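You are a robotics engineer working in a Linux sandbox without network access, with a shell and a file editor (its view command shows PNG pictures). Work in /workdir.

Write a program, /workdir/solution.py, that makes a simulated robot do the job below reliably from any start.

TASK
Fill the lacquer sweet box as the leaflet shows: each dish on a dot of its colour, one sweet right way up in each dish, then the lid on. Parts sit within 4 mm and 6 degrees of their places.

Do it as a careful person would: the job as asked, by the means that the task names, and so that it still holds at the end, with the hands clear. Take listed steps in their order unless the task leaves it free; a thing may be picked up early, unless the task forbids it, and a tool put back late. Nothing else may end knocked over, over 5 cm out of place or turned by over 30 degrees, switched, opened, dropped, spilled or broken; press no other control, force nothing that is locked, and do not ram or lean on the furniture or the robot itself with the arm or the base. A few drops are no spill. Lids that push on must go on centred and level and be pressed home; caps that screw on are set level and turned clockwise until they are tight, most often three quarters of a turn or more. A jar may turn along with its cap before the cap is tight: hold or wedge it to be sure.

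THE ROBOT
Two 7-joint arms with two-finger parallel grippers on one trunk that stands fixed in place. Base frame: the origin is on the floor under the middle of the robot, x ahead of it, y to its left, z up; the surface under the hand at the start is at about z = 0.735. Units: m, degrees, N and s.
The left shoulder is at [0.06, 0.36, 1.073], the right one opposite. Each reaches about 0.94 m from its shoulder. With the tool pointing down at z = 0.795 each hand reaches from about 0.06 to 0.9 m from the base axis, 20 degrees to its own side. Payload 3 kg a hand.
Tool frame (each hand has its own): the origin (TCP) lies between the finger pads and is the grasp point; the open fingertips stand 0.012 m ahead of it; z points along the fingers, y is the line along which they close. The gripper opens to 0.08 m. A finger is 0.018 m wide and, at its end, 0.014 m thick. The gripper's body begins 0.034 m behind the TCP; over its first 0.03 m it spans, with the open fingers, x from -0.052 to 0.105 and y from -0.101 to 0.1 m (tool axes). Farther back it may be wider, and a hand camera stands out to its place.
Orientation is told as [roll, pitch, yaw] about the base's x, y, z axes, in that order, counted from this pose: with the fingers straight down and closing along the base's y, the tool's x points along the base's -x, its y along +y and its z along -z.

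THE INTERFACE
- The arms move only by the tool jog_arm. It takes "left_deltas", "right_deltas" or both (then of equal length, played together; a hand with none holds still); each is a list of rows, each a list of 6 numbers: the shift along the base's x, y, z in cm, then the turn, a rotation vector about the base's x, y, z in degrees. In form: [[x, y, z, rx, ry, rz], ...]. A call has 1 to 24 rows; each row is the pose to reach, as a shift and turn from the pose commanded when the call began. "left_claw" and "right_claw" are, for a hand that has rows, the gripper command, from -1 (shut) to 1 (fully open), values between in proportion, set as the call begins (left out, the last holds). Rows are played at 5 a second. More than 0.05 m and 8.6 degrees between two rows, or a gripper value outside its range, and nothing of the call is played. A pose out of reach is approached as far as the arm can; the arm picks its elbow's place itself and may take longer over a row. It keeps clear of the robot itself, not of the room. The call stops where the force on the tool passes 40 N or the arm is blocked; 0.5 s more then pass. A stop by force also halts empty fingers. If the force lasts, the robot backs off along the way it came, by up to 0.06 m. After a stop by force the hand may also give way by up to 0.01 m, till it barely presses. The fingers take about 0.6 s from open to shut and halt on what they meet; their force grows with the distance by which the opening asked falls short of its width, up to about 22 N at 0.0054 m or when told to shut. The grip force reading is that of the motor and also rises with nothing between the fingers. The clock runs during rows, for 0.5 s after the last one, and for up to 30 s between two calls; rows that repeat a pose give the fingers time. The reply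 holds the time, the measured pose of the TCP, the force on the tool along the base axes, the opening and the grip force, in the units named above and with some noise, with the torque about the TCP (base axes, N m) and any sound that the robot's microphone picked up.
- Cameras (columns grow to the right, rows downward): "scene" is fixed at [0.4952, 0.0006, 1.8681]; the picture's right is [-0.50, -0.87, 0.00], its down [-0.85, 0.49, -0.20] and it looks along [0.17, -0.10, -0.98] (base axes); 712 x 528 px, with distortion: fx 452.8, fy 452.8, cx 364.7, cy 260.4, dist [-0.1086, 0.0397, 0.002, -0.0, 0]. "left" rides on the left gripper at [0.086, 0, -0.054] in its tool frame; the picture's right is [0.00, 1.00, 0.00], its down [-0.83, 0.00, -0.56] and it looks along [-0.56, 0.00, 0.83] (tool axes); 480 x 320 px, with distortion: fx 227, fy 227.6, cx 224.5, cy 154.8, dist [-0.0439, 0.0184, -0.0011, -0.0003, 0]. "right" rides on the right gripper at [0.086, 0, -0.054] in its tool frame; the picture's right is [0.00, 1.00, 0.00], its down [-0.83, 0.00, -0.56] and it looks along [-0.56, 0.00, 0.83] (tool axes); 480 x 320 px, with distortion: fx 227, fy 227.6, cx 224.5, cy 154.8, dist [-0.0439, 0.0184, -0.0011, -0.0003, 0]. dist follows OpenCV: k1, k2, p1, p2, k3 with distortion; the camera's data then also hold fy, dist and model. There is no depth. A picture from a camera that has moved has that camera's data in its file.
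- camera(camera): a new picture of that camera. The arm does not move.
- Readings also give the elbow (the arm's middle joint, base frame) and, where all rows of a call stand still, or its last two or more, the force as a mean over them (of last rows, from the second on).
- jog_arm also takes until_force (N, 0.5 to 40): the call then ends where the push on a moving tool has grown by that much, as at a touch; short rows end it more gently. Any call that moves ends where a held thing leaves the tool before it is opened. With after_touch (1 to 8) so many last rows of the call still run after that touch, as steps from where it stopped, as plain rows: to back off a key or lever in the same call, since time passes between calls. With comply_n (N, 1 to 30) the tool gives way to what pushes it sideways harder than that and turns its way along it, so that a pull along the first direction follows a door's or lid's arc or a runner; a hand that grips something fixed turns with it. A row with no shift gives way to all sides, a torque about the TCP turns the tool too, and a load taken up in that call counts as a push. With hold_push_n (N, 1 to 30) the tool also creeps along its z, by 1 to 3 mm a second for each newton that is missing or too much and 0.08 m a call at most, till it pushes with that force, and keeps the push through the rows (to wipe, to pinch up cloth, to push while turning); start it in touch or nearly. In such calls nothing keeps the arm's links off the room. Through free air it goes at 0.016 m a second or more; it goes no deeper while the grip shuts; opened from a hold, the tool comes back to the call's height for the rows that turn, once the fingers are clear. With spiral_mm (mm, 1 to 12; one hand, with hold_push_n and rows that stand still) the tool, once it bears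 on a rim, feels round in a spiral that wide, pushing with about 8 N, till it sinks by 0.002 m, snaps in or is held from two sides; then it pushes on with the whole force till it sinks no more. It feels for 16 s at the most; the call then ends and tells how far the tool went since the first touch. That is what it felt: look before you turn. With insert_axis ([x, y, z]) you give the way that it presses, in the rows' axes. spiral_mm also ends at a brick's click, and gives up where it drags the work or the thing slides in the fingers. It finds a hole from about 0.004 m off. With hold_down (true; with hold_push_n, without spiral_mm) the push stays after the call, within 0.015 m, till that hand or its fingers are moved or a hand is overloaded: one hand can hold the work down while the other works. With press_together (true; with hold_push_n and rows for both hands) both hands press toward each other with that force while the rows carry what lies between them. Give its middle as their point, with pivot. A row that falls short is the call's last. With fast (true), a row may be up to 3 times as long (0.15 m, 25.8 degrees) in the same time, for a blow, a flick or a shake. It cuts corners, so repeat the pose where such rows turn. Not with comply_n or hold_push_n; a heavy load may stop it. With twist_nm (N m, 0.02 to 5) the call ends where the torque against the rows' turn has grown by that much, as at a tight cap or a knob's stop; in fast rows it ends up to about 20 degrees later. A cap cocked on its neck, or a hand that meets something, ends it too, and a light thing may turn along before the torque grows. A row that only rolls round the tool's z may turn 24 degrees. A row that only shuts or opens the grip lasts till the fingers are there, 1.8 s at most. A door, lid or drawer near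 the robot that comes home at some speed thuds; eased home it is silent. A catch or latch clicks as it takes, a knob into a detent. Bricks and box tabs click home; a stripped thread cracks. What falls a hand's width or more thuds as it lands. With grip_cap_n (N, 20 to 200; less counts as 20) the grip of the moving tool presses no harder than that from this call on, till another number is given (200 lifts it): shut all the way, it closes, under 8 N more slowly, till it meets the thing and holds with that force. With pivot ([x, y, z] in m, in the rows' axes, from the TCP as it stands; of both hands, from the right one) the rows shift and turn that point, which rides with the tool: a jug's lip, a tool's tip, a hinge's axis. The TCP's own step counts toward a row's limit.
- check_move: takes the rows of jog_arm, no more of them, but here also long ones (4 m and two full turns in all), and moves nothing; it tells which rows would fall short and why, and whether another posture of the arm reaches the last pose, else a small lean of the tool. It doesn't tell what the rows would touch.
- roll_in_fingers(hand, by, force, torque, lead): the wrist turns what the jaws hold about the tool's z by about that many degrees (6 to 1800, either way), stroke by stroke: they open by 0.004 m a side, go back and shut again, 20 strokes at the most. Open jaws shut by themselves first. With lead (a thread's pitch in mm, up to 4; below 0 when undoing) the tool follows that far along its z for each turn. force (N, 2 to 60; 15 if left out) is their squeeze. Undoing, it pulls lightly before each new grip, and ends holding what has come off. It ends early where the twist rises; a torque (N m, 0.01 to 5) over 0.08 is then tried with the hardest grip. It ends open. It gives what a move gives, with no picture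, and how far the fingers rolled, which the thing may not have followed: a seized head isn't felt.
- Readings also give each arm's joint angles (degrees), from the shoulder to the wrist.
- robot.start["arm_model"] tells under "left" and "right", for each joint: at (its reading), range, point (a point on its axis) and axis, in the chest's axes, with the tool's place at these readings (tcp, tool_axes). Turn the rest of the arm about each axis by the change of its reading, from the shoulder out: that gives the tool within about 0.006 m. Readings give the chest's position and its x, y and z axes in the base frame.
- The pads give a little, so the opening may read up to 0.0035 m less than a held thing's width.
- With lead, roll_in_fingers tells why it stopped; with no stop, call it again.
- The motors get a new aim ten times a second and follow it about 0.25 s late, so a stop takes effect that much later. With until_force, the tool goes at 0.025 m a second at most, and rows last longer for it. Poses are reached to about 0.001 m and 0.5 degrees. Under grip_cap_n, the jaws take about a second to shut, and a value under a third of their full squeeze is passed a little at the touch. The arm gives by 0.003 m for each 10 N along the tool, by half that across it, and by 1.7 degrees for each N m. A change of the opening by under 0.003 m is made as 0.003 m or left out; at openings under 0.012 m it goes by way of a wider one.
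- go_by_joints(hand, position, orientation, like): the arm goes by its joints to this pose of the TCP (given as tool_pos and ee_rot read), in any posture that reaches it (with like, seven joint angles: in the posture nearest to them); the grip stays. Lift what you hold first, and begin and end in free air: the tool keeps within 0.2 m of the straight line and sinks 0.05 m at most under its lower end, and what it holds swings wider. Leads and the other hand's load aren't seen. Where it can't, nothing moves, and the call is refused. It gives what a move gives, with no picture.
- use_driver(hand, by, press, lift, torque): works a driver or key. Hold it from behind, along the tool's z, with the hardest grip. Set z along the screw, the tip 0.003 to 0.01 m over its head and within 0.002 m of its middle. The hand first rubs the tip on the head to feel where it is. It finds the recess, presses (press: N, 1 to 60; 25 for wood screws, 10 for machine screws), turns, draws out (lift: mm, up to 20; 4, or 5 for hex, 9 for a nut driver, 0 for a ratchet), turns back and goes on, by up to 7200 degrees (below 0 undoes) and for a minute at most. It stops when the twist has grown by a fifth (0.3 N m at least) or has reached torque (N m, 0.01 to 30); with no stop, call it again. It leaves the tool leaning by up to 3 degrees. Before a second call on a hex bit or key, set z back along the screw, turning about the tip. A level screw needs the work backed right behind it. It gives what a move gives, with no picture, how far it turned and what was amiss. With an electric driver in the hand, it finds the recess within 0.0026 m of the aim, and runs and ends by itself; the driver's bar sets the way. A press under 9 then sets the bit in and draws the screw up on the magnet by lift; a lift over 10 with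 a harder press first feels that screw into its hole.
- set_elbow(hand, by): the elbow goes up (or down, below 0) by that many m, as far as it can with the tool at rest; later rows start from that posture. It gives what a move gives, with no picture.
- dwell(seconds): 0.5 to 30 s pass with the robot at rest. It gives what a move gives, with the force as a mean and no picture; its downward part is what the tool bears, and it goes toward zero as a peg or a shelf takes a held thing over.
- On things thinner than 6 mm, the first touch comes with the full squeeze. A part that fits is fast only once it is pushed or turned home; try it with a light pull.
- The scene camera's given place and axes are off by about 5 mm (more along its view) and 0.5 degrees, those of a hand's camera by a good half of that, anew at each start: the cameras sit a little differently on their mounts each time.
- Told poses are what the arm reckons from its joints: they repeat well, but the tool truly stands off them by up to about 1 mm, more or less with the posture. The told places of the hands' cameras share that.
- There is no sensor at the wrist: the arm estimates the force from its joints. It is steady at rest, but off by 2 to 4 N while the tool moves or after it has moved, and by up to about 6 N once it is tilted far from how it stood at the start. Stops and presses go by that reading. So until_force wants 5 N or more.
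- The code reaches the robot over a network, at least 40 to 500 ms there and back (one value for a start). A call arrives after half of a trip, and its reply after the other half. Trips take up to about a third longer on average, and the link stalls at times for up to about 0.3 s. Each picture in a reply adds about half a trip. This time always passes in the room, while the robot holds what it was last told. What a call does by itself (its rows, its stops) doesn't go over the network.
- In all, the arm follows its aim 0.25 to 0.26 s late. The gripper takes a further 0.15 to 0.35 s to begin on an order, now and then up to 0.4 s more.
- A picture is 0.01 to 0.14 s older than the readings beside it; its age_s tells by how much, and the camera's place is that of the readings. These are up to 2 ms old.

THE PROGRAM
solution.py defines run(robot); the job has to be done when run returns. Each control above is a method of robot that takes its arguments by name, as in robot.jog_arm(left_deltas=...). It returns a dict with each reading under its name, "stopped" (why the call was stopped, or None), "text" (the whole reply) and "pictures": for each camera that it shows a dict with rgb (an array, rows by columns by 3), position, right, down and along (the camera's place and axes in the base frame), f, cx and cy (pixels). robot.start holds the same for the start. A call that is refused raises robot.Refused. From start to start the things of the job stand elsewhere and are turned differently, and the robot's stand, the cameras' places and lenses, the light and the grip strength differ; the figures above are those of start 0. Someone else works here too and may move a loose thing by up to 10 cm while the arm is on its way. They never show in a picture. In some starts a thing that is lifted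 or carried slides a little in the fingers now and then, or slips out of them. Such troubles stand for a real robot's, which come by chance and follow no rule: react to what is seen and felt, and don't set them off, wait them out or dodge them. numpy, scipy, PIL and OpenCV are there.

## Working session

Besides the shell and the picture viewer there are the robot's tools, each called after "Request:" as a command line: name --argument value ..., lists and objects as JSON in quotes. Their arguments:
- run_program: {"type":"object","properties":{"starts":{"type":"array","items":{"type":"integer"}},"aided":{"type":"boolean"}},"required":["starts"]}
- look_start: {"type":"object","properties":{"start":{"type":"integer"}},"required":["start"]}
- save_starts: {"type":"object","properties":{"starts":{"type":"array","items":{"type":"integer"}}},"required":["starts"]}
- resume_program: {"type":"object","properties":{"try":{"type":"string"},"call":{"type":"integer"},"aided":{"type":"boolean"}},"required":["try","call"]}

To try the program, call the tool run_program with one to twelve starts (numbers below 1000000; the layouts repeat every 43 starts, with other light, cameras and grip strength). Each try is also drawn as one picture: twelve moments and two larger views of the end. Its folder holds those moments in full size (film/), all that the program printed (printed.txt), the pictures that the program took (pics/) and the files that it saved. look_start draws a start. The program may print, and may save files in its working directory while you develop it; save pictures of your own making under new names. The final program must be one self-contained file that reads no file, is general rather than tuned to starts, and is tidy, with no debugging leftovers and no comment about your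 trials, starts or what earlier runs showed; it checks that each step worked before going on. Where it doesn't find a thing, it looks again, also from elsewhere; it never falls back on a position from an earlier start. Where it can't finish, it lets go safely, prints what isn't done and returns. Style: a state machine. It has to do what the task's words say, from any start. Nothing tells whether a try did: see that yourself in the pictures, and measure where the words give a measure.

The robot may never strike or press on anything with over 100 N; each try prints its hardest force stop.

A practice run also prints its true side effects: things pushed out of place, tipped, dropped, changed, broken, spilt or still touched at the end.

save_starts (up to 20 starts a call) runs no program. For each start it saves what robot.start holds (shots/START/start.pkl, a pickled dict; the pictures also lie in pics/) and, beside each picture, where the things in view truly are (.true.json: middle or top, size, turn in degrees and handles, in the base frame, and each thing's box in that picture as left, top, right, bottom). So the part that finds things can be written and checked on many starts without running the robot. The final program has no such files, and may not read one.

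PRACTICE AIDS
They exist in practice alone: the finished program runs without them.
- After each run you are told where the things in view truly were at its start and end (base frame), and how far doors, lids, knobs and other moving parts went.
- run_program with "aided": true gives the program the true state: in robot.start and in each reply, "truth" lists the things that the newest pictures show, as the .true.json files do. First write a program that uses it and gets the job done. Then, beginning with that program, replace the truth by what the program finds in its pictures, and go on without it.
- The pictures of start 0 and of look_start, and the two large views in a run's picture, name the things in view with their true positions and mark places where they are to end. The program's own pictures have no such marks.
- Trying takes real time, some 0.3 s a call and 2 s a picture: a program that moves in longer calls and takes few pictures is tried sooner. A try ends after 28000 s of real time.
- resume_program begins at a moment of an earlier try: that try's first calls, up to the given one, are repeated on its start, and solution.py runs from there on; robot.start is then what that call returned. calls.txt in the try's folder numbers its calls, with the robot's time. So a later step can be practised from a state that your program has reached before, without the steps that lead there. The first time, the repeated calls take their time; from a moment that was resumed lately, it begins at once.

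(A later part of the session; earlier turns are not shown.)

Request:
run_program --starts '[1,5,8,13,20,22,27,33]' --aided true

```text
start 1: the program ran to its end; ended at 2137 s after 996 calls; force stops 0; side effects: none; picture: runs/040_start1/film.png
truly, at the start (base frame, m): pink fan dish middle [0.756, 0.242, 0.761], turned -90.0 degrees; mooncake middle [0.522, -0.324, 0.759], turned -90.0 degrees; green fan dish middle [0.756, 0.054, 0.761], turned -12.0 degrees; white pastry middle [0.456, -0.273, 0.754], turned 85.0 degrees; pink fan dish middle [0.651, 0.1, 0.761], turned -90.0 degrees; mooncake middle [0.531, -0.591, 0.755], turned -178.0 degrees; green fan dish middle [0.651, 0.242, 0.761], turned -90.0 degrees; white pastry middle [0.483, -0.108, 0.759], turned 132.0 degrees; pink fan dish middle [0.552, 0.3, 0.761], turned -114.0 degrees; mooncake middle [0.459, -0.183, 0.755], turned 113.0 degrees; green fan dish middle [0.553, 0.121, 0.761], turned -87.0 degrees; white pastry middle [0.451, -0.442, 0.753], turned -104.0 degrees; yellow six-sided dish middle [0.518, -0.025, 0.761], turned -90.0 degrees; dried persimmon middle [0.522, -0.251, 0.757], turned -90.0 degrees; lacquer lid middle [0.692, -0.435, 0.768], turned -90.0 degrees; sweet box board middle [0.64, -0.13, 0.741], turned -90.0 degrees
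truly, at the end (base frame, m): pink fan dish middle [0.73, -0.188, 0.767], turned 30.0 degrees; mooncake middle [0.733, -0.19, 0.769], turned -71.0 degrees; green fan dish middle [0.666, -0.187, 0.767], turned -30.0 degrees; white pastry middle [0.663, -0.071, 0.769], turned 72.0 degrees; pink fan dish middle [0.633, -0.132, 0.767], turned -90.0 degrees; mooncake middle [0.63, -0.131, 0.769], turned 169.0 degrees; green fan dish middle [0.763, -0.13, 0.767], turned 90.0 degrees; white pastry middle [0.675, -0.2, 0.776], turned -3.0 degrees; pink fan dish middle [0.729, -0.074, 0.767], turned 150.0 degrees; mooncake middle [0.732, -0.072, 0.769], turned 106.0 degrees; green fan dish middle [0.665, -0.075, 0.767], turned -150.0 degrees; white pastry middle [0.766, -0.131, 0.769], turned -2.0 degrees; yellow six-sided dish middle [0.698, -0.131, 0.767], turned -90.0 degrees; dried persimmon middle [0.522, -0.251, 0.757], turned -90.0 degrees; lacquer lid middle [0.692, -0.435, 0.768], turned -90.0 degrees; nine-dot tile middle [0.398, 0.56, 0.74], turned 0.0 degrees
calls 996 clock 2136.7 cpu 269 20 ['not done: 1 x pastry', 'not done: 1 x persimmon', 'not done: 1 x lid']

start 5: the program ran to its end; ended at 1674 s after 883 calls; force stops 0; side effects: sb cake2 broken; picture: runs/040_start5/film.png
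truly, at the start (base frame, m): pink fan dish middle [0.856, 0.192, 0.761], turned -90.0 degrees; mooncake middle [0.563, -0.39, 0.757], turned 91.0 degrees; green fan dish middle [0.856, 0.05, 0.761], turned -90.0 degrees; white pastry middle [0.622, -0.155, 0.759], turned -90.0 degrees; pink fan dish middle [0.751, 0.05, 0.761], turned -90.0 degrees; mooncake middle [0.584, -0.625, 0.759], turned 60.0 degrees; green fan dish middle [0.751, 0.192, 0.761], turned -90.0 degrees; white pastry middle [0.634, -0.371, 0.759], turned 80.0 degrees; pink fan dish middle [0.648, 0.24, 0.761], turned 79.0 degrees; mooncake middle [0.559, -0.222, 0.755], turned 107.0 degrees; green fan dish middle [0.646, 0.05, 0.761], turned -90.0 degrees; white pastry middle [0.573, -0.518, 0.759], turned 145.0 degrees; yellow six-sided dish middle [0.618, -0.075, 0.761], turned -90.0 degrees; dried persimmon middle [0.622, -0.301, 0.757], turned -90.0 degrees; lacquer lid middle [0.792, -0.485, 0.768], turned -90.0 degrees; sweet box board middle [0.74, -0.18, 0.741], turned -90.0 degrees
truly, at the end (base frame, m): pink fan dish middle [0.83, -0.126, 0.767], turned 150.0 degrees; mooncake middle [0.729, -0.182, 0.769], turned -120.0 degrees; green fan dish middle [0.765, -0.239, 0.767], turned -30.0 degrees; white pastry middle [0.751, -0.234, 0.775], turned -125.0 degrees; pink fan dish middle [0.732, -0.183, 0.767], turned -90.0 degrees; mooncake middle [0.832, -0.124, 0.769], turned 52.0 degrees; green fan dish middle [0.862, -0.182, 0.767], turned 90.0 degrees; white pastry middle [0.763, -0.123, 0.769], turned 140.0 degrees; pink fan dish middle [0.829, -0.239, 0.767], turned 30.0 degrees; mooncake middle [0.831, -0.242, 0.769], turned -161.0 degrees; green fan dish middle [0.765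, -0.126, 0.767], turned -150.0 degrees; white pastry middle [0.702, -0.336, 0.759], turned 141.0 degrees; yellow six-sided dish middle [0.797, -0.182, 0.767], turned -90.0 degrees; dried persimmon middle [0.622, -0.301, 0.757], turned -90.0 degrees; lacquer lid middle [0.792, -0.485, 0.768], turned -90.0 degrees; eight-dot tile middle [0.467, 0.51, 0.74], turned 0.0 degrees
calls 883 clock 1673.5 cpu 254 19 ['not done: 2 x pastry', 'not done: 1 x persimmon', 'not done: 1 x lid']

start 8: the program ran to its end; ended at 1797 s after 833 calls; force stops 0; side effects: none; picture: runs/040_start8/film.png
truly, at the start (base frame, m): pink fan dish middle [0.823, 0.152, 0.761], turned -88.0 degrees; mooncake middle [0.592, -0.436, 0.759], turned -13.0 degrees; green fan dish middle [0.806, 0.0, 0.761], turned -90.0 degrees; white pastry middle [0.588, -0.209, 0.759], turned -104.0 degrees; pink fan dish middle [0.7, -0.018, 0.761], turned 72.0 degrees; mooncake middle [0.512, -0.693, 0.754], turned -21.0 degrees; green fan dish middle [0.701, 0.142, 0.761], turned -90.0 degrees; white pastry middle [0.527, -0.507, 0.759], turned -81.0 degrees; pink fan dish middle [0.597, 0.157, 0.761], turned -105.0 degrees; mooncake middle [0.525, -0.44, 0.759], turned 157.0 degrees; green fan dish middle [0.596, 0.0, 0.761], turned -90.0 degrees; white pastry middle [0.522, -0.592, 0.759], turned -24.0 degrees; yellow six-sided dish middle [0.568, -0.125, 0.761], turned -90.0 degrees; dried persimmon middle [0.507, -0.039, 0.752], turned -52.0 degrees; lacquer lid middle [0.742, -0.535, 0.768], turned -90.0 degrees; sweet box board middle [0.69, -0.23, 0.741], turned -90.0 degrees
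truly, at the end (base frame, m): pink fan dish middle [0.78, -0.175, 0.767], turned 151.0 degrees; mooncake middle [0.682, -0.233, 0.769], turned -28.0 degrees; green fan dish middle [0.814, -0.23, 0.767], turned 91.0 degrees; white pastry middle [0.715, -0.174, 0.769], turned 14.0 degrees; pink fan dish middle [0.783, -0.287, 0.767], turned 32.0 degrees; mooncake middle [0.783, -0.171, 0.769], turned 18.0 degrees; green fan dish middle [0.717, -0.288, 0.767], turned -29.0 degrees; white pastry middle [0.651, -0.39, 0.759], turned 18.0 degrees; pink fan dish middle [0.684, -0.233, 0.767], turned -89.0 degrees; mooncake middle [0.784, -0.29, 0.769], turned -68.0 degrees; green fan dish middle [0.716, -0.176, 0.767], turned -149.0 degrees; white pastry middle [0.817, -0.231, 0.769], turned -24.0 degrees; yellow six-sided dish middle [0.749, -0.231, 0.767], turned -89.0 degrees; dried persimmon middle [0.506, -0.039, 0.751], turned -51.0 degrees; lacquer lid middle [0.742, -0.535, 0.768], turned -90.0 degrees; eight-dot tile middle [0.417, 0.46, 0.74], turned 0.0 degrees
calls 833 clock 1796.5 cpu 195 17 ['not done: 1 x pastry', 'not done: 1 x persimmon', 'not done: 1 x lid']

start 13: the program ran to its end; ended at 2317 s after 1169 calls; force stops 0; side effects: none; picture: runs/040_start13/film.png
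truly, at the start (base frame, m): pink fan dish middle [0.756, 0.242, 0.761], turned -90.0 degrees; mooncake middle [0.456, -0.367, 0.754], turned -113.0 degrees; green fan dish middle [0.756, 0.1, 0.761], turned -90.0 degrees; white pastry middle [0.515, -0.114, 0.759], turned 87.0 degrees; pink fan dish middle [0.651, 0.1, 0.761], turned -90.0 degrees; mooncake middle [0.457, -0.589, 0.754], turned 173.0 degrees; green fan dish middle [0.651, 0.242, 0.761], turned -90.0 degrees; white pastry middle [0.522, -0.397, 0.759], turned -90.0 degrees; pink fan dish middle [0.546, 0.242, 0.761], turned -90.0 degrees; mooncake middle [0.497, -0.187, 0.759], turned 121.0 degrees; green fan dish middle [0.546, 0.1, 0.761], turned -90.0 degrees; white pastry middle [0.493, -0.478, 0.759], turned 140.0 degrees; yellow six-sided dish middle [0.518, -0.025, 0.761], turned -90.0 degrees; dried persimmon middle [0.487, -0.261, 0.757], turned -164.0 degrees; lacquer lid middle [0.692, -0.435, 0.768], turned -90.0 degrees; sweet box board middle [0.64, -0.13, 0.741], turned -90.0 degrees
truly, at the end (base frame, m): green fan dish middle [0.763, -0.132, 0.767], turned 90.0 degrees; lacquer lid middle [0.7, -0.133, 0.803], turned -90.0 degrees; nine-dot tile middle [0.398, 0.56, 0.74], turned 0.0 degrees; eight-dot tile middle [0.367, 0.56, 0.74], turned 0.0 degrees; east seat drawer middle [0.55, 0.573, 0.595], slid to -0.0 (shut 0.0, open 0.115)
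truly, parts that move: east seat drawer slides from 0 (shut) to 115 (open) mm: -0 at the start, -0 to -0 on the way, -0 at the end
calls 1169 clock 2317.2 cpu 241 27 []

start 20: the program ran to its end; ended at 1405 s after 728 calls; force stops 0; side effects: none; picture: runs/040_start20/film.png
truly, at the start (base frame, m): pink fan dish middle [0.856, 0.142, 0.761], turned -90.0 degrees; mooncake middle [0.639, -0.468, 0.759], turned -69.0 degrees; green fan dish middle [0.87, -0.015, 0.761], turned -85.0 degrees; white pastry middle [0.622, -0.205, 0.759], turned -90.0 degrees; pink fan dish middle [0.753, -0.01, 0.761], turned 72.0 degrees; mooncake middle [0.668, -0.711, 0.747], turned -177.0 degrees; green fan dish middle [0.751, 0.142, 0.761], turned -90.0 degrees; white pastry middle [0.558, -0.476, 0.754], turned 85.0 degrees; pink fan dish middle [0.652, 0.174, 0.761], turned 92.0 degrees; mooncake middle [0.635, -0.295, 0.759], turned 60.0 degrees; green fan dish middle [0.646, 0.0, 0.761], turned -90.0 degrees; white pastry middle [0.558, -0.57, 0.754], turned 82.0 degrees; yellow six-sided dish middle [0.618, -0.125, 0.761], turned -90.0 degrees; dried persimmon middle [0.624, -0.364, 0.757], turned 13.0 degrees; lacquer lid middle [0.792, -0.535, 0.768], turned -90.0 degrees; sweet box board middle [0.74, -0.23, 0.741], turned -90.0 degrees
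truly, at the end (base frame, m): pink fan dish middle [0.83, -0.174, 0.767], turned 150.0 degrees; mooncake middle [0.729, -0.231, 0.769], turned -85.0 degrees; green fan dish middle [0.862, -0.231, 0.767], turned 90.0 degrees; white pastry middle [0.622, -0.205, 0.759], turned -90.0 degrees; pink fan dish middle [0.829, -0.287, 0.767], turned 30.0 degrees; mooncake middle [0.832, -0.291, 0.769], turned -147.0 degrees; green fan dish middle [0.765, -0.287, 0.767], turned -31.0 degrees; white pastry middle [0.558, -0.476, 0.754], turned 85.0 degrees; pink fan dish middle [0.733, -0.23, 0.767], turned -90.0 degrees; mooncake middle [0.788, -0.128, 0.805], turned 86.0 degrees; green fan dish middle [0.765, -0.175, 0.767], turned -150.0 degrees; white pastry middle [0.557, -0.57, 0.754], turned 82.0 degrees; yellow six-sided dish middle [0.797, -0.23, 0.767], turned -90.0 degrees; dried persimmon middle [0.624, -0.364, 0.757], turned 13.0 degrees; lacquer lid middle [0.792, -0.535, 0.768], turned -90.0 degrees; eight-dot tile middle [0.467, 0.46, 0.74], turned 0.0 degrees
calls 728 clock 1405.4 cpu 192 14 ['not done: 1 x mooncake', 'not done: 3 x pastry', 'not done: 1 x persimmon', 'not done: 1 x lid']

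start 22: the program ran to its end; ended at 1391 s after 682 calls; force stops 0; side effects: none; picture: runs/040_start22/film.png
truly, at the start (base frame, m): pink fan dish middle [0.756, 0.242, 0.761], turned -90.0 degrees; mooncake middle [0.545, -0.381, 0.759], turned -104.0 degrees; green fan dish middle [0.756, 0.1, 0.761], turned -90.0 degrees; white pastry middle [0.496, -0.13, 0.759], turned -165.0 degrees; pink fan dish middle [0.651, 0.1, 0.761], turned -90.0 degrees; mooncake middle [0.548, -0.463, 0.759], turned 92.0 degrees; green fan dish middle [0.665, 0.277, 0.761], turned -106.0 degrees; white pastry middle [0.46, -0.405, 0.755], turned 167.0 degrees; pink fan dish middle [0.522, 0.314, 0.761], turned 82.0 degrees; mooncake middle [0.453, -0.227, 0.754], turned 178.0 degrees; green fan dish middle [0.525, 0.131, 0.761], turned -96.0 degrees; white pastry middle [0.519, -0.631, 0.747], turned -50.0 degrees; yellow six-sided dish middle [0.518, -0.025, 0.761], turned -90.0 degrees; dried persimmon middle [0.522, -0.251, 0.757], turned -90.0 degrees; lacquer lid middle [0.692, -0.435, 0.768], turned -90.0 degrees; sweet box board middle [0.64, -0.13, 0.741], turned -90.0 degrees
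truly, at the end (base frame, m): pink fan dish middle [0.73, -0.073, 0.767], turned 150.0 degrees; mooncake middle [0.699, -0.13, 0.769], turned -92.0 degrees; green fan dish middle [0.666, -0.187, 0.767], turned -30.0 degrees; white pastry middle [0.496, -0.13, 0.759], turned -165.0 degrees; pink fan dish middle [0.633, -0.13, 0.767], turned -90.0 degrees; green fan dish middle [0.763, -0.13, 0.767], turned 90.0 degrees; white pastry middle [0.46, -0.405, 0.755], turned 168.0 degrees; pink fan dish middle [0.73, -0.186, 0.767], turned 30.0 degrees; mooncake middle [0.732, -0.19, 0.769], turned -137.0 degrees; green fan dish middle [0.665, -0.074, 0.767], turned -151.0 degrees; white pastry middle [0.519, -0.631, 0.747], turned -50.0 degrees; yellow six-sided dish middle [0.698, -0.13, 0.767], turned -90.0 degrees; dried persimmon middle [0.522, -0.251, 0.757], turned -90.0 degrees; lacquer lid middle [0.692, -0.435, 0.768], turned -90.0 degrees; nine-dot tile middle [0.398, 0.56, 0.74], turned 0.0 degrees; seven-dot tile middle [0.428, 0.56, 0.74], turned 0.0 degrees
calls 682 clock 1390.4 cpu 178 15 ['not done: 1 x mooncake', 'not done: 3 x pastry', 'not done: 1 x persimmon', 'not done: 1 x lid']

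start 27: the program ran to its end; ended at 1777 s after 1003 calls; force stops 0; side effects: none; picture: runs/040_start27/film.png
truly, at the start (base frame, m): pink fan dish middle [0.856, 0.242, 0.761], turned -90.0 degrees; mooncake middle [0.558, -0.373, 0.755], turned -175.0 degrees; green fan dish middle [0.875, 0.086, 0.761], turned -130.0 degrees; white pastry middle [0.574, -0.306, 0.759], turned 111.0 degrees; pink fan dish middle [0.751, 0.1, 0.761], turned -90.0 degrees; mooncake middle [0.658, -0.629, 0.747], turned 111.0 degrees; green fan dish middle [0.748, 0.257, 0.761], turned -61.0 degrees; white pastry middle [0.585, -0.105, 0.759], turned 94.0 degrees; pink fan dish middle [0.646, 0.242, 0.761], turned -90.0 degrees; mooncake middle [0.652, -0.184, 0.759], turned 35.0 degrees; green fan dish middle [0.646, 0.1, 0.761], turned -90.0 degrees; white pastry middle [0.593, -0.498, 0.759], turned -86.0 degrees; yellow six-sided dish middle [0.593, -0.024, 0.761], turned 8.0 degrees; dried persimmon middle [0.559, -0.206, 0.752], turned -150.0 degrees; lacquer lid middle [0.792, -0.435, 0.768], turned -90.0 degrees; five-dot tile middle [0.589, 0.56, 0.74], turned 0.0 degrees
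truly, at the end (base frame, m): pink fan dish middle [0.831, -0.189, 0.767], turned 30.0 degrees; mooncake middle [0.833, -0.075, 0.769], turned 169.0 degrees; green fan dish middle [0.768, -0.188, 0.767], turned -30.0 degrees; white pastry middle [0.77, -0.18, 0.771], turned 172.0 degrees; pink fan dish middle [0.735, -0.132, 0.767], turned -90.0 degrees; mooncake middle [0.731, -0.132, 0.769], turned 73.0 degrees; green fan dish middle [0.865, -0.133, 0.767], turned 89.0 degrees; white pastry middle [0.766, -0.075, 0.769], turned 124.0 degrees; pink fan dish middle [0.832, -0.077, 0.767], turned 149.0 degrees; mooncake middle [0.833, -0.192, 0.769], turned 92.0 degrees; green fan dish middle [0.767, -0.076, 0.767], turned -150.0 degrees; white pastry middle [0.829, -0.09, 0.793], turned -80.0 degrees; yellow six-sided dish middle [0.8, -0.133, 0.767], turned 30.0 degrees; dried persimmon middle [0.558, -0.206, 0.752], turned -149.0 degrees; lacquer lid middle [0.792, -0.435, 0.768], turned -90.0 degrees; six-dot tile middle [0.558, 0.56, 0.74], turned -1.0 degrees
calls 1003 clock 1777.0 cpu 207 17 ['not done: a pastry lies 13 mm off the middle of its dish', 'not done: 1 x pastry', 'not done: 1 x persimmon', 'not done: 1 x lid']

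start 33: the program ran to its end; ended at 1367 s after 652 calls; force stops 0; side effects: none; picture: runs/040_start33/film.png
truly, at the start (base frame, m): pink fan dish middle [0.756, 0.242, 0.761], turned -90.0 degrees; mooncake middle [0.453, -0.212, 0.753], turned 111.0 degrees; green fan dish middle [0.756, 0.1, 0.761], turned -90.0 degrees; white pastry middle [0.455, -0.146, 0.754], turned 98.0 degrees; pink fan dish middle [0.651, 0.1, 0.761], turned -90.0 degrees; mooncake middle [0.455, -0.509, 0.754], turned -58.0 degrees; green fan dish middle [0.651, 0.242, 0.761], turned -90.0 degrees; white pastry middle [0.544, -0.387, 0.759], turned -2.0 degrees; pink fan dish middle [0.546, 0.242, 0.761], turned -90.0 degrees; mooncake middle [0.505, -0.299, 0.759], turned 116.0 degrees; green fan dish middle [0.546, 0.1, 0.761], turned -90.0 degrees; white pastry middle [0.488, -0.61, 0.747], turned 31.0 degrees; yellow six-sided dish middle [0.488, -0.02, 0.761], turned -32.0 degrees; dried persimmon middle [0.46, -0.402, 0.753], turned -32.0 degrees; lacquer lid middle [0.692, -0.435, 0.768], turned -90.0 degrees; lacquer sweet box middle [0.698, -0.13, 0.77], turned -90.0 degrees
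truly, at the end (base frame, m): pink fan dish middle [0.73, -0.186, 0.767], turned 30.0 degrees; mooncake middle [0.731, -0.189, 0.769], turned 158.0 degrees; green fan dish middle [0.666, -0.186, 0.767], turned -30.0 degrees; white pastry middle [0.454, -0.146, 0.753], turned 98.0 degrees; pink fan dish middle [0.73, -0.074, 0.767], turned 150.0 degrees; mooncake middle [0.732, -0.07, 0.769], turned -56.0 degrees; green fan dish middle [0.763, -0.13, 0.767], turned 90.0 degrees; white pastry middle [0.544, -0.387, 0.759], turned -2.0 degrees; pink fan dish middle [0.633, -0.131, 0.767], turned -90.0 degrees; mooncake middle [0.622, -0.082, 0.799], turned 46.0 degrees; green fan dish middle [0.665, -0.074, 0.767], turned -150.0 degrees; white pastry middle [0.488, -0.61, 0.747], turned 31.0 degrees; yellow six-sided dish middle [0.698, -0.13, 0.767], turned -31.0 degrees; dried persimmon middle [0.46, -0.402, 0.752], turned -33.0 degrees; lacquer lid middle [0.692, -0.435, 0.768], turned -90.0 degrees; nine-dot tile middle [0.398, 0.56, 0.74], turned 0.0 degrees
calls 652 clock 1367.0 cpu 140 8 ['not done: 1 x mooncake', 'not done: 3 x pastry', 'not done: 1 x persimmon', 'not done: 1 x lid']
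```

```bash
cd /workdir; for s in 1 5 8 13 20 22 27 33; do echo "=== $s"; grep -E "^DROP|^setback|fallen|leads|^a |not done|== (search|press_flat)" runs/040_start$s/out.txt | cut -c1-230; done
```

```text
=== 1
   leads []
setback: the yellow part lies otherwise than thought
DROP mooncake [([0.013, 0.034], 0.793, 0)] call 211
setback: the sweet and the box don't show together
   leads [[0.722, -0.384, 0.763], [0.711, -0.097, 0.793], [0.654, -0.309, 0.755]]
== search (call 237)
   fallen []
== search (call 245)
   fallen ['mooncake [0.7099, -0.0968, 0.8055] yaw 1.2 tilt 1.6 m 0.83 sh 1.00 | true [0.71, -0.097, 0.793] yaw -91.0 tilt 0 err [0.1, -0.1, 0.5]']
setback: a fallen mooncake had to be picked up
== search (call 268)
   fallen []
DROP mooncake [([-0.021, 0.027], 0.793, 0)] call 323
setback: the sweet and the box don't show together
   leads [[0.722, -0.384, 0.763], [0.655, -0.31, 0.751], [0.754, -0.435, 0.761]]
== search (call 349)
   fallen []
== search (call 357)
   fallen []
== search (call 366)
   fallen []
setback: no mooncake part is in sight
   leads [[0.655, -0.309, 0.753], [0.723, -0.382, 0.763], [0.752, -0.435, 0.763]]
== search (call 425)
   fallen []
== search (call 433)
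   fallen []
== search (call 442)
   fallen []
setback: no mooncake part is in sight
   leads [[0.723, -0.382, 0.763], [0.662, -0.487, 0.763], [0.662, -0.382, 0.761]]
== search (call 470)
   fallen []
== search (call 478)
   fallen []
== search (call 487)
   fallen []
setback: no mooncake part is in sight
   leads [[0.677, -0.104, 0.795], [0.662, -0.487, 0.765], [0.722, -0.381, 0.763]]
== search (call 515)
   fallen ['mooncake [0.6767, -0.1032, 0.8054] yaw -13.0 tilt 3.6 m 0.77 sh 1.00 | true [0.677, -0.104, 0.793] yaw 138.0 tilt 0 err [-0.6, 0.1, 0.4]']
setback: a fallen mooncake had to be picked up
== search (call 537)
   fallen []
DROP mooncake [([0.001, 0.088], 0.8, 21)] call 558
setback: the sweet and the box don't show together
   leads [[0.7, -0.046, 0.795], [0.662, -0.383, 0.765], [0.632, -0.435, 0.763]]
setback: the mooncake part is not where it was
   leads [[0.722, -0.382, 0.763], [0.662, -0.488, 0.763], [0.699, -0.046, 0.797]]
== search (call 605)
   fallen []
== search (call 613)
   fallen []
== search (call 622)
   fallen ['mooncake [0.6973, -0.0483, 0.8113] yaw -122.7 tilt 22.0 m 0.81 sh 1.00 | true [0.698, -0.043, 0.8] yaw 153.0 tilt 21 err [-0.3, -0.8, 0.2]']
setback: a fallen mooncake had to be picked up
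== search (call 645)
   fallen []
DROP pastry [([-0.023, -0.069], 0.776, 133)] call 686
setback: the sweet and the box don't show together
   leads []
setback: the pastry part is not in the fingers
   leads []
setback: the pastry part is not in the fingers
   leads []
DROP pastry [([-0.023, -0.068], 0.776, 133), ([-0.05, -0.087], 0.805, 0)] call 841
setback: the sweet and the box don't show together
   leads [[0.647, -0.219, 0.819]]
== search (call 868)
   fallen ['pastry [0.6482, -0.2191, 0.8179] yaw 6.1 tilt 0.3 m 0.91 sh 1.00 | true [0.648, -0.219, 0.805] yaw -12.0 tilt 0 err [0.2, -0.2, 0.4]']
setback: a fallen pastry had to be picked up
== search (call 891)
   fallen []
setback: no pastry part can be taken
   leads []
setback: no pastry part is in sight
   leads []
setback: no pastry part is in sight
   leads []
setback: no pastry part is in sight
   leads []
not done: 1 x pastry
not done: 1 x persimmon
not done: 1 x lid
=== 5
   leads []
DROP mooncake [([-0.089, -0.065], 0.805, 0)] call 243
setback: the sweet and the box don't show together
   leads [[0.853, -0.486, 0.763], [0.823, -0.433, 0.765], [0.704, -0.175, 0.747]]
setback: the fingers met something at the mooncake part
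setback: the mooncake part is not where it was
   leads [[0.821, -0.435, 0.765], [0.708, -0.251, 0.809], [0.762, -0.433, 0.759]]
setback: the mooncake part is not where it was
   leads [[0.823, -0.434, 0.763], [0.821, -0.539, 0.765], [0.854, -0.487, 0.763]]
== search (call 332)
   fallen []
== search (call 340)
   fallen []
== search (call 350)
   fallen []
setback: the mooncake part lies otherwise than thought
DROP mooncake [([-0.08, -0.043], 0.801, 27), ([-0.12, -0.13], 0.759, 180)] call 406
setback: the sweet and the box don't show together
   leads [[0.852, -0.487, 0.763], [0.822, -0.434, 0.761], [0.703, -0.173, 0.753]]
== search (call 433)
   fallen []
== search (call 441)
   fallen []
== search (call 451)
   fallen ['mooncake [0.7163, -0.2325, 0.8112] yaw -131.4 tilt 31.8 m 0.62 sh 0.96 | true [0.717, -0.226, 0.801] yaw 153.0 tilt 27 err [-0.4, -0.2, 0.0]']
setback: a fallen mooncake had to be picked up
== search (call 475)
   fallen []
DROP mooncake [([0.046, 0.063], 0.778, 90)] call 516
setback: the sweet and the box don't show together
   leads [[0.853, -0.486, 0.763], [0.823, -0.435, 0.761], [0.694, -0.151, 0.773]]
== search (call 542)
   fallen []
== search (call 550)
   fallen []
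== search (call 559)
   fallen []
setback: no mooncake part is in sight
   leads [[0.824, -0.434, 0.763], [0.849, -0.124, 0.775], [0.819, -0.539, 0.767]]
== search (call 588)
   fallen []
== search (call 596)
   fallen ['mooncake [0.8381, -0.1315, 0.7801] yaw 157.5 tilt 85.8 m 0.77 sh 1.00 | true [0.844, -0.121, 0.778] yaw -32.0 tilt 90 err [0.4, -0.4, 1.2]']
setback: a fallen mooncake had to be picked up
== search (call 620)
   fallen []
DROP pastry [([-0.052, -0.052], 0.779, 63)] call 665
setback: the sweet and the box don't show together
   leads [[0.751, -0.247, 0.785]]
== search (call 692)
   fallen ['pastry [0.7502, -0.2445, 0.7853] yaw -121.0 tilt 62.8 m 0.88 sh 1.00 | true [0.745, -0.235, 0.779] yaw -117.0 tilt 63 err [-0.2, 0.3, 0.6]']
== press_flat (call 700)
setback: a fallen pastry leaned in a dish
== search (call 706)
   fallen ['pastry [0.7567, -0.2438, 0.7804] yaw -123.7 tilt 62.7 m 0.75 sh 1.00 | true [0.75, -0.234, 0.775] yaw -125.0 tilt 66 err [0.6, -0.5, -0.4]']
== press_flat (call 715)
setback: a fallen pastry leaned in a dish
== search (call 720)
   fallen ['pastry [0.7569, -0.2437, 0.7799] yaw -68.2 tilt 68.4 m 0.83 sh 1.00 | true [0.751, -0.234, 0.775] yaw -125.0 tilt 66 err [-0.6, 0.0, 0.3]']
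setback: a fallen pastry cannot be taken
   leads []
DROP pastry [([-0.046, -0.051], 0.775, 65), ([-0.094, -0.153], 0.759, 180)] call 779
setback: the sweet and the box don't show together
   leads [[0.757, -0.247, 0.781]]
== search (call 805)
   fallen ['pastry [0.757, -0.2437, 0.7804] yaw -89.0 tilt 66.3 m 0.82 sh 1.00 | true [0.751, -0.234, 0.775] yaw -125.0 tilt 65 err [-0.3, -0.2, 0.3]']
setback: a fallen pastry cannot be taken
   leads []
setback: no pastry part is in sight
   leads []
setback: no pastry part is in sight
   leads [[0.757, -0.245, 0.781]]
== search (call 872)
   fallen ['pastry [0.7568, -0.2437, 0.7797] yaw -71.4 tilt 66.9 m 0.80 sh 1.00 | true [0.751, -0.234, 0.775] yaw -125.0 tilt 65 err [-0.5, -0.1, -0.2]']
setback: a fallen pastry cannot be taken
not done: 2 x pastry
not done: 1 x persimmon
not done: 1 x lid
=== 8
   leads []
DROP mooncake [([0.001, -0.006], 0.778, 90)] call 214
setback: the sweet and the box don't show together
   leads [[0.803, -0.539, 0.763], [0.772, -0.484, 0.765], [0.752, -0.241, 0.779]]
== search (call 240)
   fallen []
== search (call 248)
   fallen []
== search (call 257)
   fallen ['mooncake [0.7535, -0.2497, 0.7786] yaw 59.5 tilt 90.8 m 0.80 sh 1.00 | true [0.751, -0.238, 0.778] yaw -172.0 tilt 90 err [0.7, 0.2, 0.8]']
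setback: a fallen mooncake had to be picked up
== search (call 280)
   fallen []
DROP mooncake [([0.015, 0.125], 0.768, 90)] call 324
setback: the sweet and the box don't show together
   leads [[0.759, -0.105, 0.777], [0.803, -0.537, 0.763], [0.772, -0.484, 0.763]]
== search (call 350)
   fallen ['mooncake [0.7563, -0.1194, 0.7683] yaw -24.2 tilt 90.5 m 0.60 sh 1.00 | true [0.763, -0.107, 0.768] yaw 151.0 tilt 90 err [-0.9, -1.8, 0.5]']
setback: a fallen mooncake had to be picked up
== search (call 372)
   fallen ['mooncake [0.6818, 0.0802, 0.7486] yaw -0.4 tilt 178.4 m 0.96 sh 1.00 | true [0.681, 0.08, 0.759] yaw -173.0 tilt 180 err [0.7, 0.5, 1.6]']
setback: a fallen mooncake had to be picked up
== search (call 397)
   fallen ['mooncake [0.6888, 0.0645, 0.7684] yaw -130.2 tilt 89.5 m 0.89 sh 1.00 | true [0.68, 0.072, 0.768] yaw -131.0 tilt 90 err [-0.2, 0.5, 0.3]']
setback: a fallen mooncake had to be picked up
== search (call 422)
   fallen []
DROP mooncake [([0.03, 0.051], 0.769, 0)] call 480
setback: the sweet and the box don't show together
   leads [[0.802, -0.536, 0.763], [0.772, -0.485, 0.763], [0.78, -0.182, 0.773]]
== search (call 507)
   fallen []
== search (call 515)
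   fallen []
== search (call 524)
   fallen ['mooncake [0.7807, -0.1854, 0.7826] yaw -59.9 tilt 17.9 m 0.71 sh 1.00 | true [0.779, -0.181, 0.769] yaw 19.0 tilt 0 err [0.5, -0.9, 2.1]']
== press_flat (call 533)
setback: a fallen mooncake leaned in a dish
== search (call 537)
   fallen []
setback: the pastry part is not in the fingers
   leads []
DROP pastry [([-0.101, -0.156], 0.759, 180)] call 604
setback: the sweet and the box don't show together
   leads []
DROP pastry [([-0.085, -0.03], 0.798, 42)] call 662
setback: the sweet and the box don't show together
   leads []
setback: no pastry part is in sight
   leads [[0.677, -0.261, 0.809]]
== search (call 706)
   fallen ['pastry [0.6765, -0.2604, 0.8096] yaw -18.0 tilt 19.7 m 0.89 sh 1.00 | true [0.672, -0.26, 0.798] yaw -81.0 tilt 19 err [0.3, -0.0, -0.1]']
setback: a fallen pastry had to be picked up
== search (call 728)
   fallen []
setback: no pastry part is in sight
   leads []
setback: no pastry part is in sight
   leads []
setback: no pastry part is in sight
   leads []
setback: no pastry part is in sight
   leads []
not done: 1 x pastry
not done: 1 x persimmon
not done: 1 x lid
=== 13
   leads []
setback: the pink part lies otherwise than thought
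DROP mooncake [([0.042, 0.057], 0.778, 90)] call 231
setback: the sweet and the box don't show together
   leads [[0.753, -0.436, 0.763], [0.741, -0.076, 0.781], [0.721, -0.383, 0.763]]
== search (call 257)
   fallen []
== search (call 265)
   fallen ['mooncake [0.7526, -0.0694, 0.7789] yaw 134.8 tilt 91.1 m 0.74 sh 1.00 | true [0.742, -0.075, 0.778] yaw 114.0 tilt 90 err [-0.5, 1.0, 1.2]']
setback: a fallen mooncake had to be picked up
== search (call 290)
   fallen []
DROP mooncake [([0.003, -0.007], 0.778, 90)] call 343
setback: the sweet and the box don't show together
   leads [[0.754, -0.436, 0.761], [0.722, -0.385, 0.765], [0.661, -0.489, 0.765]]
== search (call 370)
   fallen []
== search (call 378)
   fallen []
== search (call 387)
   fallen []
setback: no mooncake part is in sight
   leads [[0.752, -0.437, 0.763], [0.722, -0.384, 0.761], [0.723, -0.49, 0.765]]
== search (call 446)
   fallen []
== search (call 454)
   fallen []
== search (call 463)
   fallen []
setback: no mooncake part is in sight
   leads [[0.664, -0.49, 0.761], [0.723, -0.383, 0.765], [0.705, -0.14, 0.779]]
== search (call 491)
   fallen []
== search (call 499)
   fallen []
== search (call 508)
   fallen ['mooncake [0.706, -0.1499, 0.7792] yaw -2.9 tilt 89.0 m 0.77 sh 1.00 | true [0.702, -0.139, 0.778] yaw 15.0 tilt 90 err [0.7, 0.7, 1.0]']
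setback: a fallen mooncake had to be picked up
== search (call 531)
   fallen []
DROP mooncake [([0.024, 0.07], 0.78, 46)] call 555
setback: the sweet and the box don't show together
   leads [[0.72, -0.062, 0.785], [0.724, -0.384, 0.765], [0.754, -0.437, 0.763]]
== search (call 582)
   fallen ['mooncake [0.7324, -0.0644, 0.789] yaw -10.4 tilt 47.2 m 0.68 sh 1.00 | true [0.724, -0.062, 0.78] yaw 4.0 tilt 46 err [-0.0, 0.1, 0.8]']
== press_flat (call 591)
setback: a fallen mooncake leaned in a dish
== search (call 596)
   fallen ['mooncake [0.7326, -0.0648, 0.7893] yaw -9.8 tilt 46.1 m 0.68 sh 1.00 | true [0.724, -0.063, 0.78] yaw 1.0 tilt 45 err [0.3, 0.9, 1.0]']
== press_flat (call 605)
setback: a fallen mooncake leaned in a dish
== search (call 610)
   fallen ['mooncake [0.7325, -0.0646, 0.7894] yaw -57.5 tilt 44.3 m 0.76 sh 1.00 | true [0.724, -0.063, 0.78] yaw 1.0 tilt 44 err [0.4, 0.7, 0.8]']
== press_flat (call 619)
setback: a fallen mooncake leaned in a dish
== search (call 624)
   fallen ['mooncake [0.733, -0.065, 0.7893] yaw -25.6 tilt 44.3 m 0.73 sh 1.00 | true [0.725, -0.063, 0.78] yaw 2.0 tilt 43 err [-0.2, 0.2, 0.7]']
== press_flat (call 633)
setback: a fallen mooncake leaned in a dish
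== search (call 638)
   fallen ['mooncake [0.7337, -0.0648, 0.79] yaw 7.0 tilt 43.5 m 0.77 sh 1.00 | true [0.725, -0.063, 0.78] yaw 1.0 tilt 41 err [0.7, 0.2, 1.3]']
== press_flat (call 647)
setback: a fallen mooncake leaned in a dish
== search (call 652)
   fallen ['mooncake [0.7342, -0.0656, 0.7892] yaw -48.6 tilt 41.9 m 0.71 sh 1.00 | true [0.726, -0.064, 0.78] yaw 1.0 tilt 40 err [0.4, 0.1, 0.3]']
== press_flat (call 661)
setback: a fallen mooncake leaned in a dish
== search (call 666)
   fallen ['mooncake [0.7338, -0.0647, 0.7894] yaw 4.3 tilt 38.9 m 0.72 sh 1.00 | true [0.726, -0.064, 0.779] yaw 3.0 tilt 39 err [0.3, 0.1, 1.1]']
== press_flat (call 675)
setback: a fallen mooncake leaned in a dish
== search (call 680)
   fallen ['mooncake [0.7348, -0.0662, 0.7889] yaw 5.3 tilt 40.0 m 0.71 sh 1.00 | true [0.727, -0.065, 0.779] yaw 5.0 tilt 39 err [0.2, 0.2, 0.7]']
== press_flat (call 689)
setback: a fallen mooncake leaned in a dish
== search (call 694)
   fallen ['mooncake [0.735, -0.0664, 0.7891] yaw -50.0 tilt 39.3 m 0.73 sh 1.00 | true [0.727, -0.065, 0.779] yaw 4.0 tilt 38 err [0.6, 0.0, 0.8]']
== press_flat (call 703)
setback: a fallen mooncake leaned in a dish
== search (call 708)
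   fallen []
DROP pastry [([-0.08, -0.031], 0.799, 30)] call 741
setback: the sweet and the box don't show together
   leads []
DROP pastry [([-0.08, -0.03], 0.799, 30), ([-0.037, -0.061], 0.769, 0)] call 800
setback: the sweet and the box don't show together
   leads [[0.662, -0.192, 0.781]]
== search (call 827)
   fallen []
setback: no pastry part is in sight
   leads []
setback: no pastry part is in sight
   leads []
setback: no pastry part is in sight
   leads [[0.627, -0.159, 0.807]]
== search (call 903)
   fallen ['pastry [0.6254, -0.159, 0.8101] yaw 18.4 tilt 29.5 m 0.90 sh 1.00 | true [0.619, -0.161, 0.799] yaw 84.0 tilt 30 err [0.4, 0.3, 0.2]']
setback: a fallen pastry had to be picked up
== search (call 926)
   fallen []
DROP pastry [([-0.036, 0.062], 0.769, 0)] call 947
setback: the sweet and the box don't show together
   leads [[0.664, -0.07, 0.781]]
== search (call 974)
   fallen []
DROP persimmon [([-0.061, -0.038], 0.791, 0)] call 1009
setback: the sweet and the box don't show together
   leads [[0.752, -0.438, 0.763], [0.724, -0.385, 0.761], [0.66, -0.384, 0.767]]
== search (call 1036)
   fallen []
== search (call 1044)
   fallen []
== search (call 1053)
   fallen []
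setback: no persimmon part is in sight
   leads [[0.662, -0.489, 0.763], [0.722, -0.384, 0.765], [0.637, -0.171, 0.795]]
== search (call 1081)
   fallen []
== search (call 1089)
   fallen []
== search (call 1098)
   fallen ['persimmon [0.6395, -0.1693, 0.8033] yaw 4.5 tilt 5.4 m 0.79 sh 1.00 | true [0.638, -0.169, 0.791] yaw -164.0 tilt 0 err [0.8, 0.5, 1.9]']
setback: a fallen persimmon had to be picked up
== search (call 1121)
   fallen []
=== 20
   leads []
setback: no green part can be taken
   leads []
setback: no green part can be taken
   leads []
setback: no green part can be taken
   leads []
setback: no green part can be taken
   leads []
setback: the green part lies otherwise than thought
DROP mooncake [([0.0, 0.037], 0.793, 0)] call 309
setback: the sweet and the box don't show together
   leads [[0.799, -0.194, 0.795], [0.822, -0.482, 0.763], [0.852, -0.535, 0.763]]
== search (call 335)
   fallen ['mooncake [0.7981, -0.1935, 0.8059] yaw -4.8 tilt 0.2 m 0.86 sh 1.00 | true [0.798, -0.193, 0.793] yaw 60.0 tilt 0 err [0.1, -0.4, 0.9]']
setback: a fallen mooncake had to be picked up
== search (call 357)
   fallen []
DROP mooncake [([0.005, 0.086], 0.799, 18)] call 398
setback: the sweet and the box don't show together
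   leads [[0.824, -0.482, 0.763], [0.853, -0.534, 0.763], [0.803, -0.145, 0.797]]
== search (call 424)
   fallen []
== search (call 432)
   fallen []
== search (call 441)
   fallen []
setback: no mooncake part is in sight
   leads [[0.823, -0.482, 0.763], [0.854, -0.535, 0.761], [0.802, -0.144, 0.803]]
== search (call 488)
   fallen []
== search (call 497)
   fallen []
== search (call 507)
   fallen []
setback: no mooncake part is in sight
   leads [[0.823, -0.481, 0.763], [0.757, -0.587, 0.771], [0.859, -0.534, 0.757]]
== search (call 536)
   fallen []
== search (call 545)
   fallen []
== search (call 554)
   fallen []
setback: no mooncake part is in sight
   leads [[0.824, -0.587, 0.763], [0.824, -0.481, 0.763], [0.854, -0.533, 0.763]]
== search (call 583)
   fallen []
== search (call 592)
   fallen []
== search (call 601)
   fallen []
setback: no mooncake part is in sight
   leads [[0.803, -0.143, 0.799], [0.761, -0.587, 0.765], [0.852, -0.536, 0.763]]
== search (call 630)
   fallen ['mooncake [0.8009, -0.1485, 0.8105] yaw -106.1 tilt 19.9 m 0.76 sh 1.00 | true [0.803, -0.145, 0.799] yaw 76.0 tilt 18 err [-0.2, 0.1, 0.2]']
setback: a fallen mooncake had to be picked up
== search (call 652)
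   fallen []
DROP mooncake [([-0.01, 0.102], 0.805, 0)] call 672
setback: the sweet and the box don't show together
   leads [[0.822, -0.48, 0.765], [0.755, -0.587, 0.773], [0.789, -0.128, 0.807]]
== search (call 699)
   fallen []
== search (call 707)
   fallen []
== search (call 716)
   fallen []
not done: 1 x mooncake
not done: 3 x pastry
not done: 1 x persimmon
not done: 1 x lid
=== 22
   leads []
setback: the green part lies otherwise than thought
DROP mooncake [([-0.003, -0.002], 0.769, 0)] call 227
setback: the sweet and the box don't show together
   leads [[0.721, -0.383, 0.763], [0.753, -0.436, 0.763], [0.692, -0.128, 0.777]]
== search (call 253)
   fallen []
== search (call 261)
   fallen []
== search (call 271)
   fallen ['mooncake [0.6977, -0.1251, 0.7803] yaw 56.7 tilt 37.6 m 0.70 sh 1.00 | true [0.695, -0.132, 0.769] yaw -92.0 tilt 0 err [-0.3, 0.2, 1.7]']
== press_flat (call 281)
setback: a fallen mooncake leaned in a dish
== search (call 285)
   fallen ['mooncake [0.695, -0.136, 0.7822] yaw -96.2 tilt 16.7 m 0.74 sh 1.00 | true [0.695, -0.132, 0.769] yaw -92.0 tilt 0 err [0.0, -0.5, 1.7]']
== press_flat (call 294)
setback: a fallen mooncake leaned in a dish
== search (call 298)
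   fallen ['mooncake [0.6961, -0.1366, 0.7823] yaw -96.3 tilt 20.5 m 0.74 sh 1.00 | true [0.695, -0.132, 0.769] yaw -92.0 tilt 0 err [0.3, -0.5, 2.1]']
== press_flat (call 307)
setback: a fallen mooncake leaned in a dish
== search (call 311)
   fallen ['mooncake [0.6959, -0.1363, 0.7825] yaw -54.2 tilt 18.4 m 0.73 sh 1.00 | true [0.695, -0.132, 0.769] yaw -92.0 tilt 0 err [0.1, -0.6, 2.1]']
== press_flat (call 320)
setback: a fallen mooncake leaned in a dish
== search (call 324)
a mooncake fell into a yellow dish and cannot be taken out; it stays there
   fallen []
DROP mooncake [([-0.085, -0.069], 0.805, 0)] call 357
setback: the sweet and the box don't show together
   leads [[0.753, -0.435, 0.763], [0.721, -0.382, 0.763], [0.641, -0.049, 0.759]]
setback: the mooncake part is not where it was
   leads [[0.723, -0.383, 0.763], [0.614, -0.202, 0.799], [0.661, -0.382, 0.763]]
setback: the mooncake part is not where it was
   leads [[0.722, -0.488, 0.763], [0.723, -0.383, 0.763], [0.755, -0.436, 0.761]]
== search (call 425)
   fallen []
== search (call 433)
   fallen []
== search (call 442)
   fallen []
setback: no mooncake part is in sight
   leads [[0.75, -0.436, 0.765], [0.721, -0.382, 0.763], [0.674, -0.196, 0.775]]
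== search (call 502)
   fallen []
== search (call 510)
   fallen []
== search (call 519)
   fallen ['mooncake [0.6752, -0.1904, 0.7783] yaw 150.5 tilt 91.5 m 0.79 sh 1.00 | true [0.669, -0.199, 0.778] yaw 145.0 tilt 90 err [-0.9, -1.0, 0.6]']
setback: the mooncake part left the fingers
   leads [[0.722, -0.383, 0.763], [0.661, -0.489, 0.763], [0.722, -0.489, 0.763]]
setback: the mooncake part is not where it was
   leads [[0.753, -0.437, 0.761], [0.719, -0.487, 0.765], [0.723, -0.383, 0.763]]
setback: the mooncake part is not where it was
   leads [[0.662, -0.489, 0.761], [0.751, -0.436, 0.763], [0.632, -0.447, 0.819]]
setback: the mooncake part is not where it was
   leads [[0.722, -0.383, 0.765], [0.591, -0.172, 0.781], [0.757, -0.436, 0.759]]
setback: the mooncake part is not where it was
   leads [[0.755, -0.437, 0.761], [0.721, -0.487, 0.765], [0.723, -0.383, 0.761]]
== search (call 653)
   fallen []
== search (call 661)
   fallen []
== search (call 670)
   fallen []
not done: 1 x mooncake
not done: 3 x pastry
not done: 1 x persimmon
not done: 1 x lid
=== 27
   leads []
DROP mooncake [([-0.078, 0.011], 0.778, 90)] call 271
setback: the sweet and the box don't show together
   leads [[0.822, -0.383, 0.763], [0.85, -0.435, 0.765], [0.713, -0.116, 0.747]]
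== search (call 297)
   fallen []
== search (call 305)
   fallen []
== search (call 315)
   fallen ['mooncake [0.7081, -0.1218, 0.7786] yaw -93.2 tilt 89.3 m 0.76 sh 1.00 | true [0.721, -0.122, 0.778] yaw -92.0 tilt 90 err [-0.9, -0.0, 0.5]']
setback: a fallen mooncake had to be picked up
== search (call 339)
   fallen ['mooncake [0.6695, 0.0873, 0.7484] yaw -1.5 tilt 178.3 m 0.96 sh 1.00 | true [0.669, 0.088, 0.759] yaw 17.0 tilt 180 err [0.4, -0.3, 1.4]']
setback: a fallen mooncake had to be picked up
== search (call 364)
   fallen ['mooncake [0.681, 0.0776, 0.7683] yaw -128.8 tilt 89.9 m 0.93 sh 1.00 | true [0.672, 0.085, 0.768] yaw 50.0 tilt 90 err [-0.1, 0.3, 0.2]']
setback: a fallen mooncake had to be picked up
== search (call 390)
   fallen []
DROP mooncake [([-0.075, -0.05], 0.8, 20)] call 433
setback: the sweet and the box don't show together
   leads [[0.822, -0.383, 0.763], [0.702, -0.088, 0.765], [0.853, -0.435, 0.763]]
== search (call 461)
   fallen []
== search (call 469)
   fallen []
== search (call 478)
   fallen []
setback: the sweet does not go down
   leads [[0.734, -0.173, 0.791], [0.822, -0.382, 0.763], [0.825, -0.488, 0.759]]
== search (call 538)
   fallen ['mooncake [0.7323, -0.1708, 0.8059] yaw -1.7 tilt 0.5 m 0.81 sh 1.00 | true [0.733, -0.171, 0.793] yaw 71.0 tilt 0 err [-0.7, 0.1, 0.9]']
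setback: a fallen mooncake had to be picked up
== search (call 561)
   fallen []
DROP mooncake [([-0.072, 0.011], 0.769, 0)] call 600
setback: the sweet and the box don't show together
   leads [[0.713, -0.117, 0.747], [0.852, -0.434, 0.763], [0.822, -0.383, 0.763]]
== search (call 626)
   fallen []
DROP pastry [([-0.029, -0.047], 0.776, 133)] call 665
setback: the sweet and the box don't show together
   leads []
DROP pastry [([-0.03, -0.046], 0.776, 135), ([-0.049, -0.086], 0.805, 0)] call 723
setback: the sweet and the box don't show together
   leads [[0.749, -0.22, 0.819]]
== search (call 750)
   fallen ['pastry [0.7494, -0.2189, 0.818] yaw 35.0 tilt 0.3 m 0.90 sh 1.00 | true [0.75, -0.219, 0.805] yaw -72.0 tilt 0 err [-0.6, 0.1, 0.5]']
setback: a fallen pastry had to be picked up
== search (call 772)
   fallen []
setback: the sweet does not go down
   leads []
not done: a pastry lies 13 mm off the middle of its dish
setback: no pastry part is in sight
   leads [[0.754, -0.198, 0.799]]
== search (call 884)
   fallen ['pastry [0.753, -0.197, 0.8017] yaw -9.3 tilt 22.2 m 0.90 sh 1.00 | true [0.756, -0.193, 0.79] yaw -39.0 tilt 22 err [0.1, -0.4, 0.2]']
setback: a fallen pastry had to be picked up
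== search (call 905)
   fallen []
DROP pastry [([-0.029, -0.047], 0.771, 159), ([0.029, 0.043], 0.793, 0)] call 925
setback: the sweet and the box don't show together
   leads []
setback: no pastry part is in sight
   leads [[0.901, -0.093, 0.791]]
== search (call 971)
   fallen []
setback: no pastry part is in sight
   leads [[0.828, -0.091, 0.805], [0.893, -0.15, 0.799]]
not done: 1 x pastry
not done: 1 x persimmon
not done: 1 x lid
=== 33
   leads []
setback: the green part is not where it was
   leads []
DROP mooncake [([0.003, -0.007], 0.778, 90)] call 245
setback: the sweet and the box don't show together
   leads [[0.754, -0.436, 0.763], [0.721, -0.383, 0.767], [0.582, -0.117, 0.801]]
== search (call 271)
   fallen []
== search (call 279)
   fallen []
== search (call 289)
   fallen []
DROP mooncake [([0.032, 0.053], 0.769, 0), ([0.003, -0.006], 0.778, 90)] call 358
setback: the sweet and the box don't show together
   leads [[0.753, -0.435, 0.765], [0.723, -0.384, 0.761], [0.733, -0.08, 0.769]]
== search (call 384)
   fallen []
== search (call 392)
   fallen []
== search (call 401)
   fallen []
setback: no mooncake part is in sight
   leads [[0.754, -0.436, 0.763], [0.722, -0.382, 0.765], [0.722, -0.488, 0.765]]
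== search (call 442)
   fallen []
== search (call 450)
   fallen []
== search (call 459)
   fallen []
setback: no mooncake part is in sight
   leads [[0.663, -0.489, 0.761], [0.723, -0.382, 0.763], [0.703, -0.136, 0.779]]
== search (call 487)
   fallen []
== search (call 495)
   fallen []
== search (call 504)
   fallen ['mooncake [0.7108, -0.1436, 0.7788] yaw -131.9 tilt 90.3 m 0.76 sh 1.00 | true [0.701, -0.137, 0.778] yaw 54.0 tilt 90 err [0.1, 0.5, 0.8]']
setback: a fallen mooncake had to be picked up
== search (call 527)
   fallen []
DROP mooncake [([-0.076, 0.049], 0.799, 19)] call 550
setback: the sweet and the box don't show together
   leads [[0.661, -0.489, 0.765], [0.754, -0.436, 0.763], [0.723, -0.489, 0.763]]
== search (call 577)
   fallen []
== search (call 585)
   fallen []
== search (call 594)
   fallen []
setback: no mooncake part is in sight
   leads [[0.624, -0.082, 0.801], [0.662, -0.489, 0.763], [0.631, -0.436, 0.761]]
== search (call 622)
   fallen []
== search (call 630)
   fallen []
== search (call 640)
   fallen []
not done: 1 x mooncake
not done: 3 x pastry
not done: 1 x persimmon
not done: 1 x lid
```

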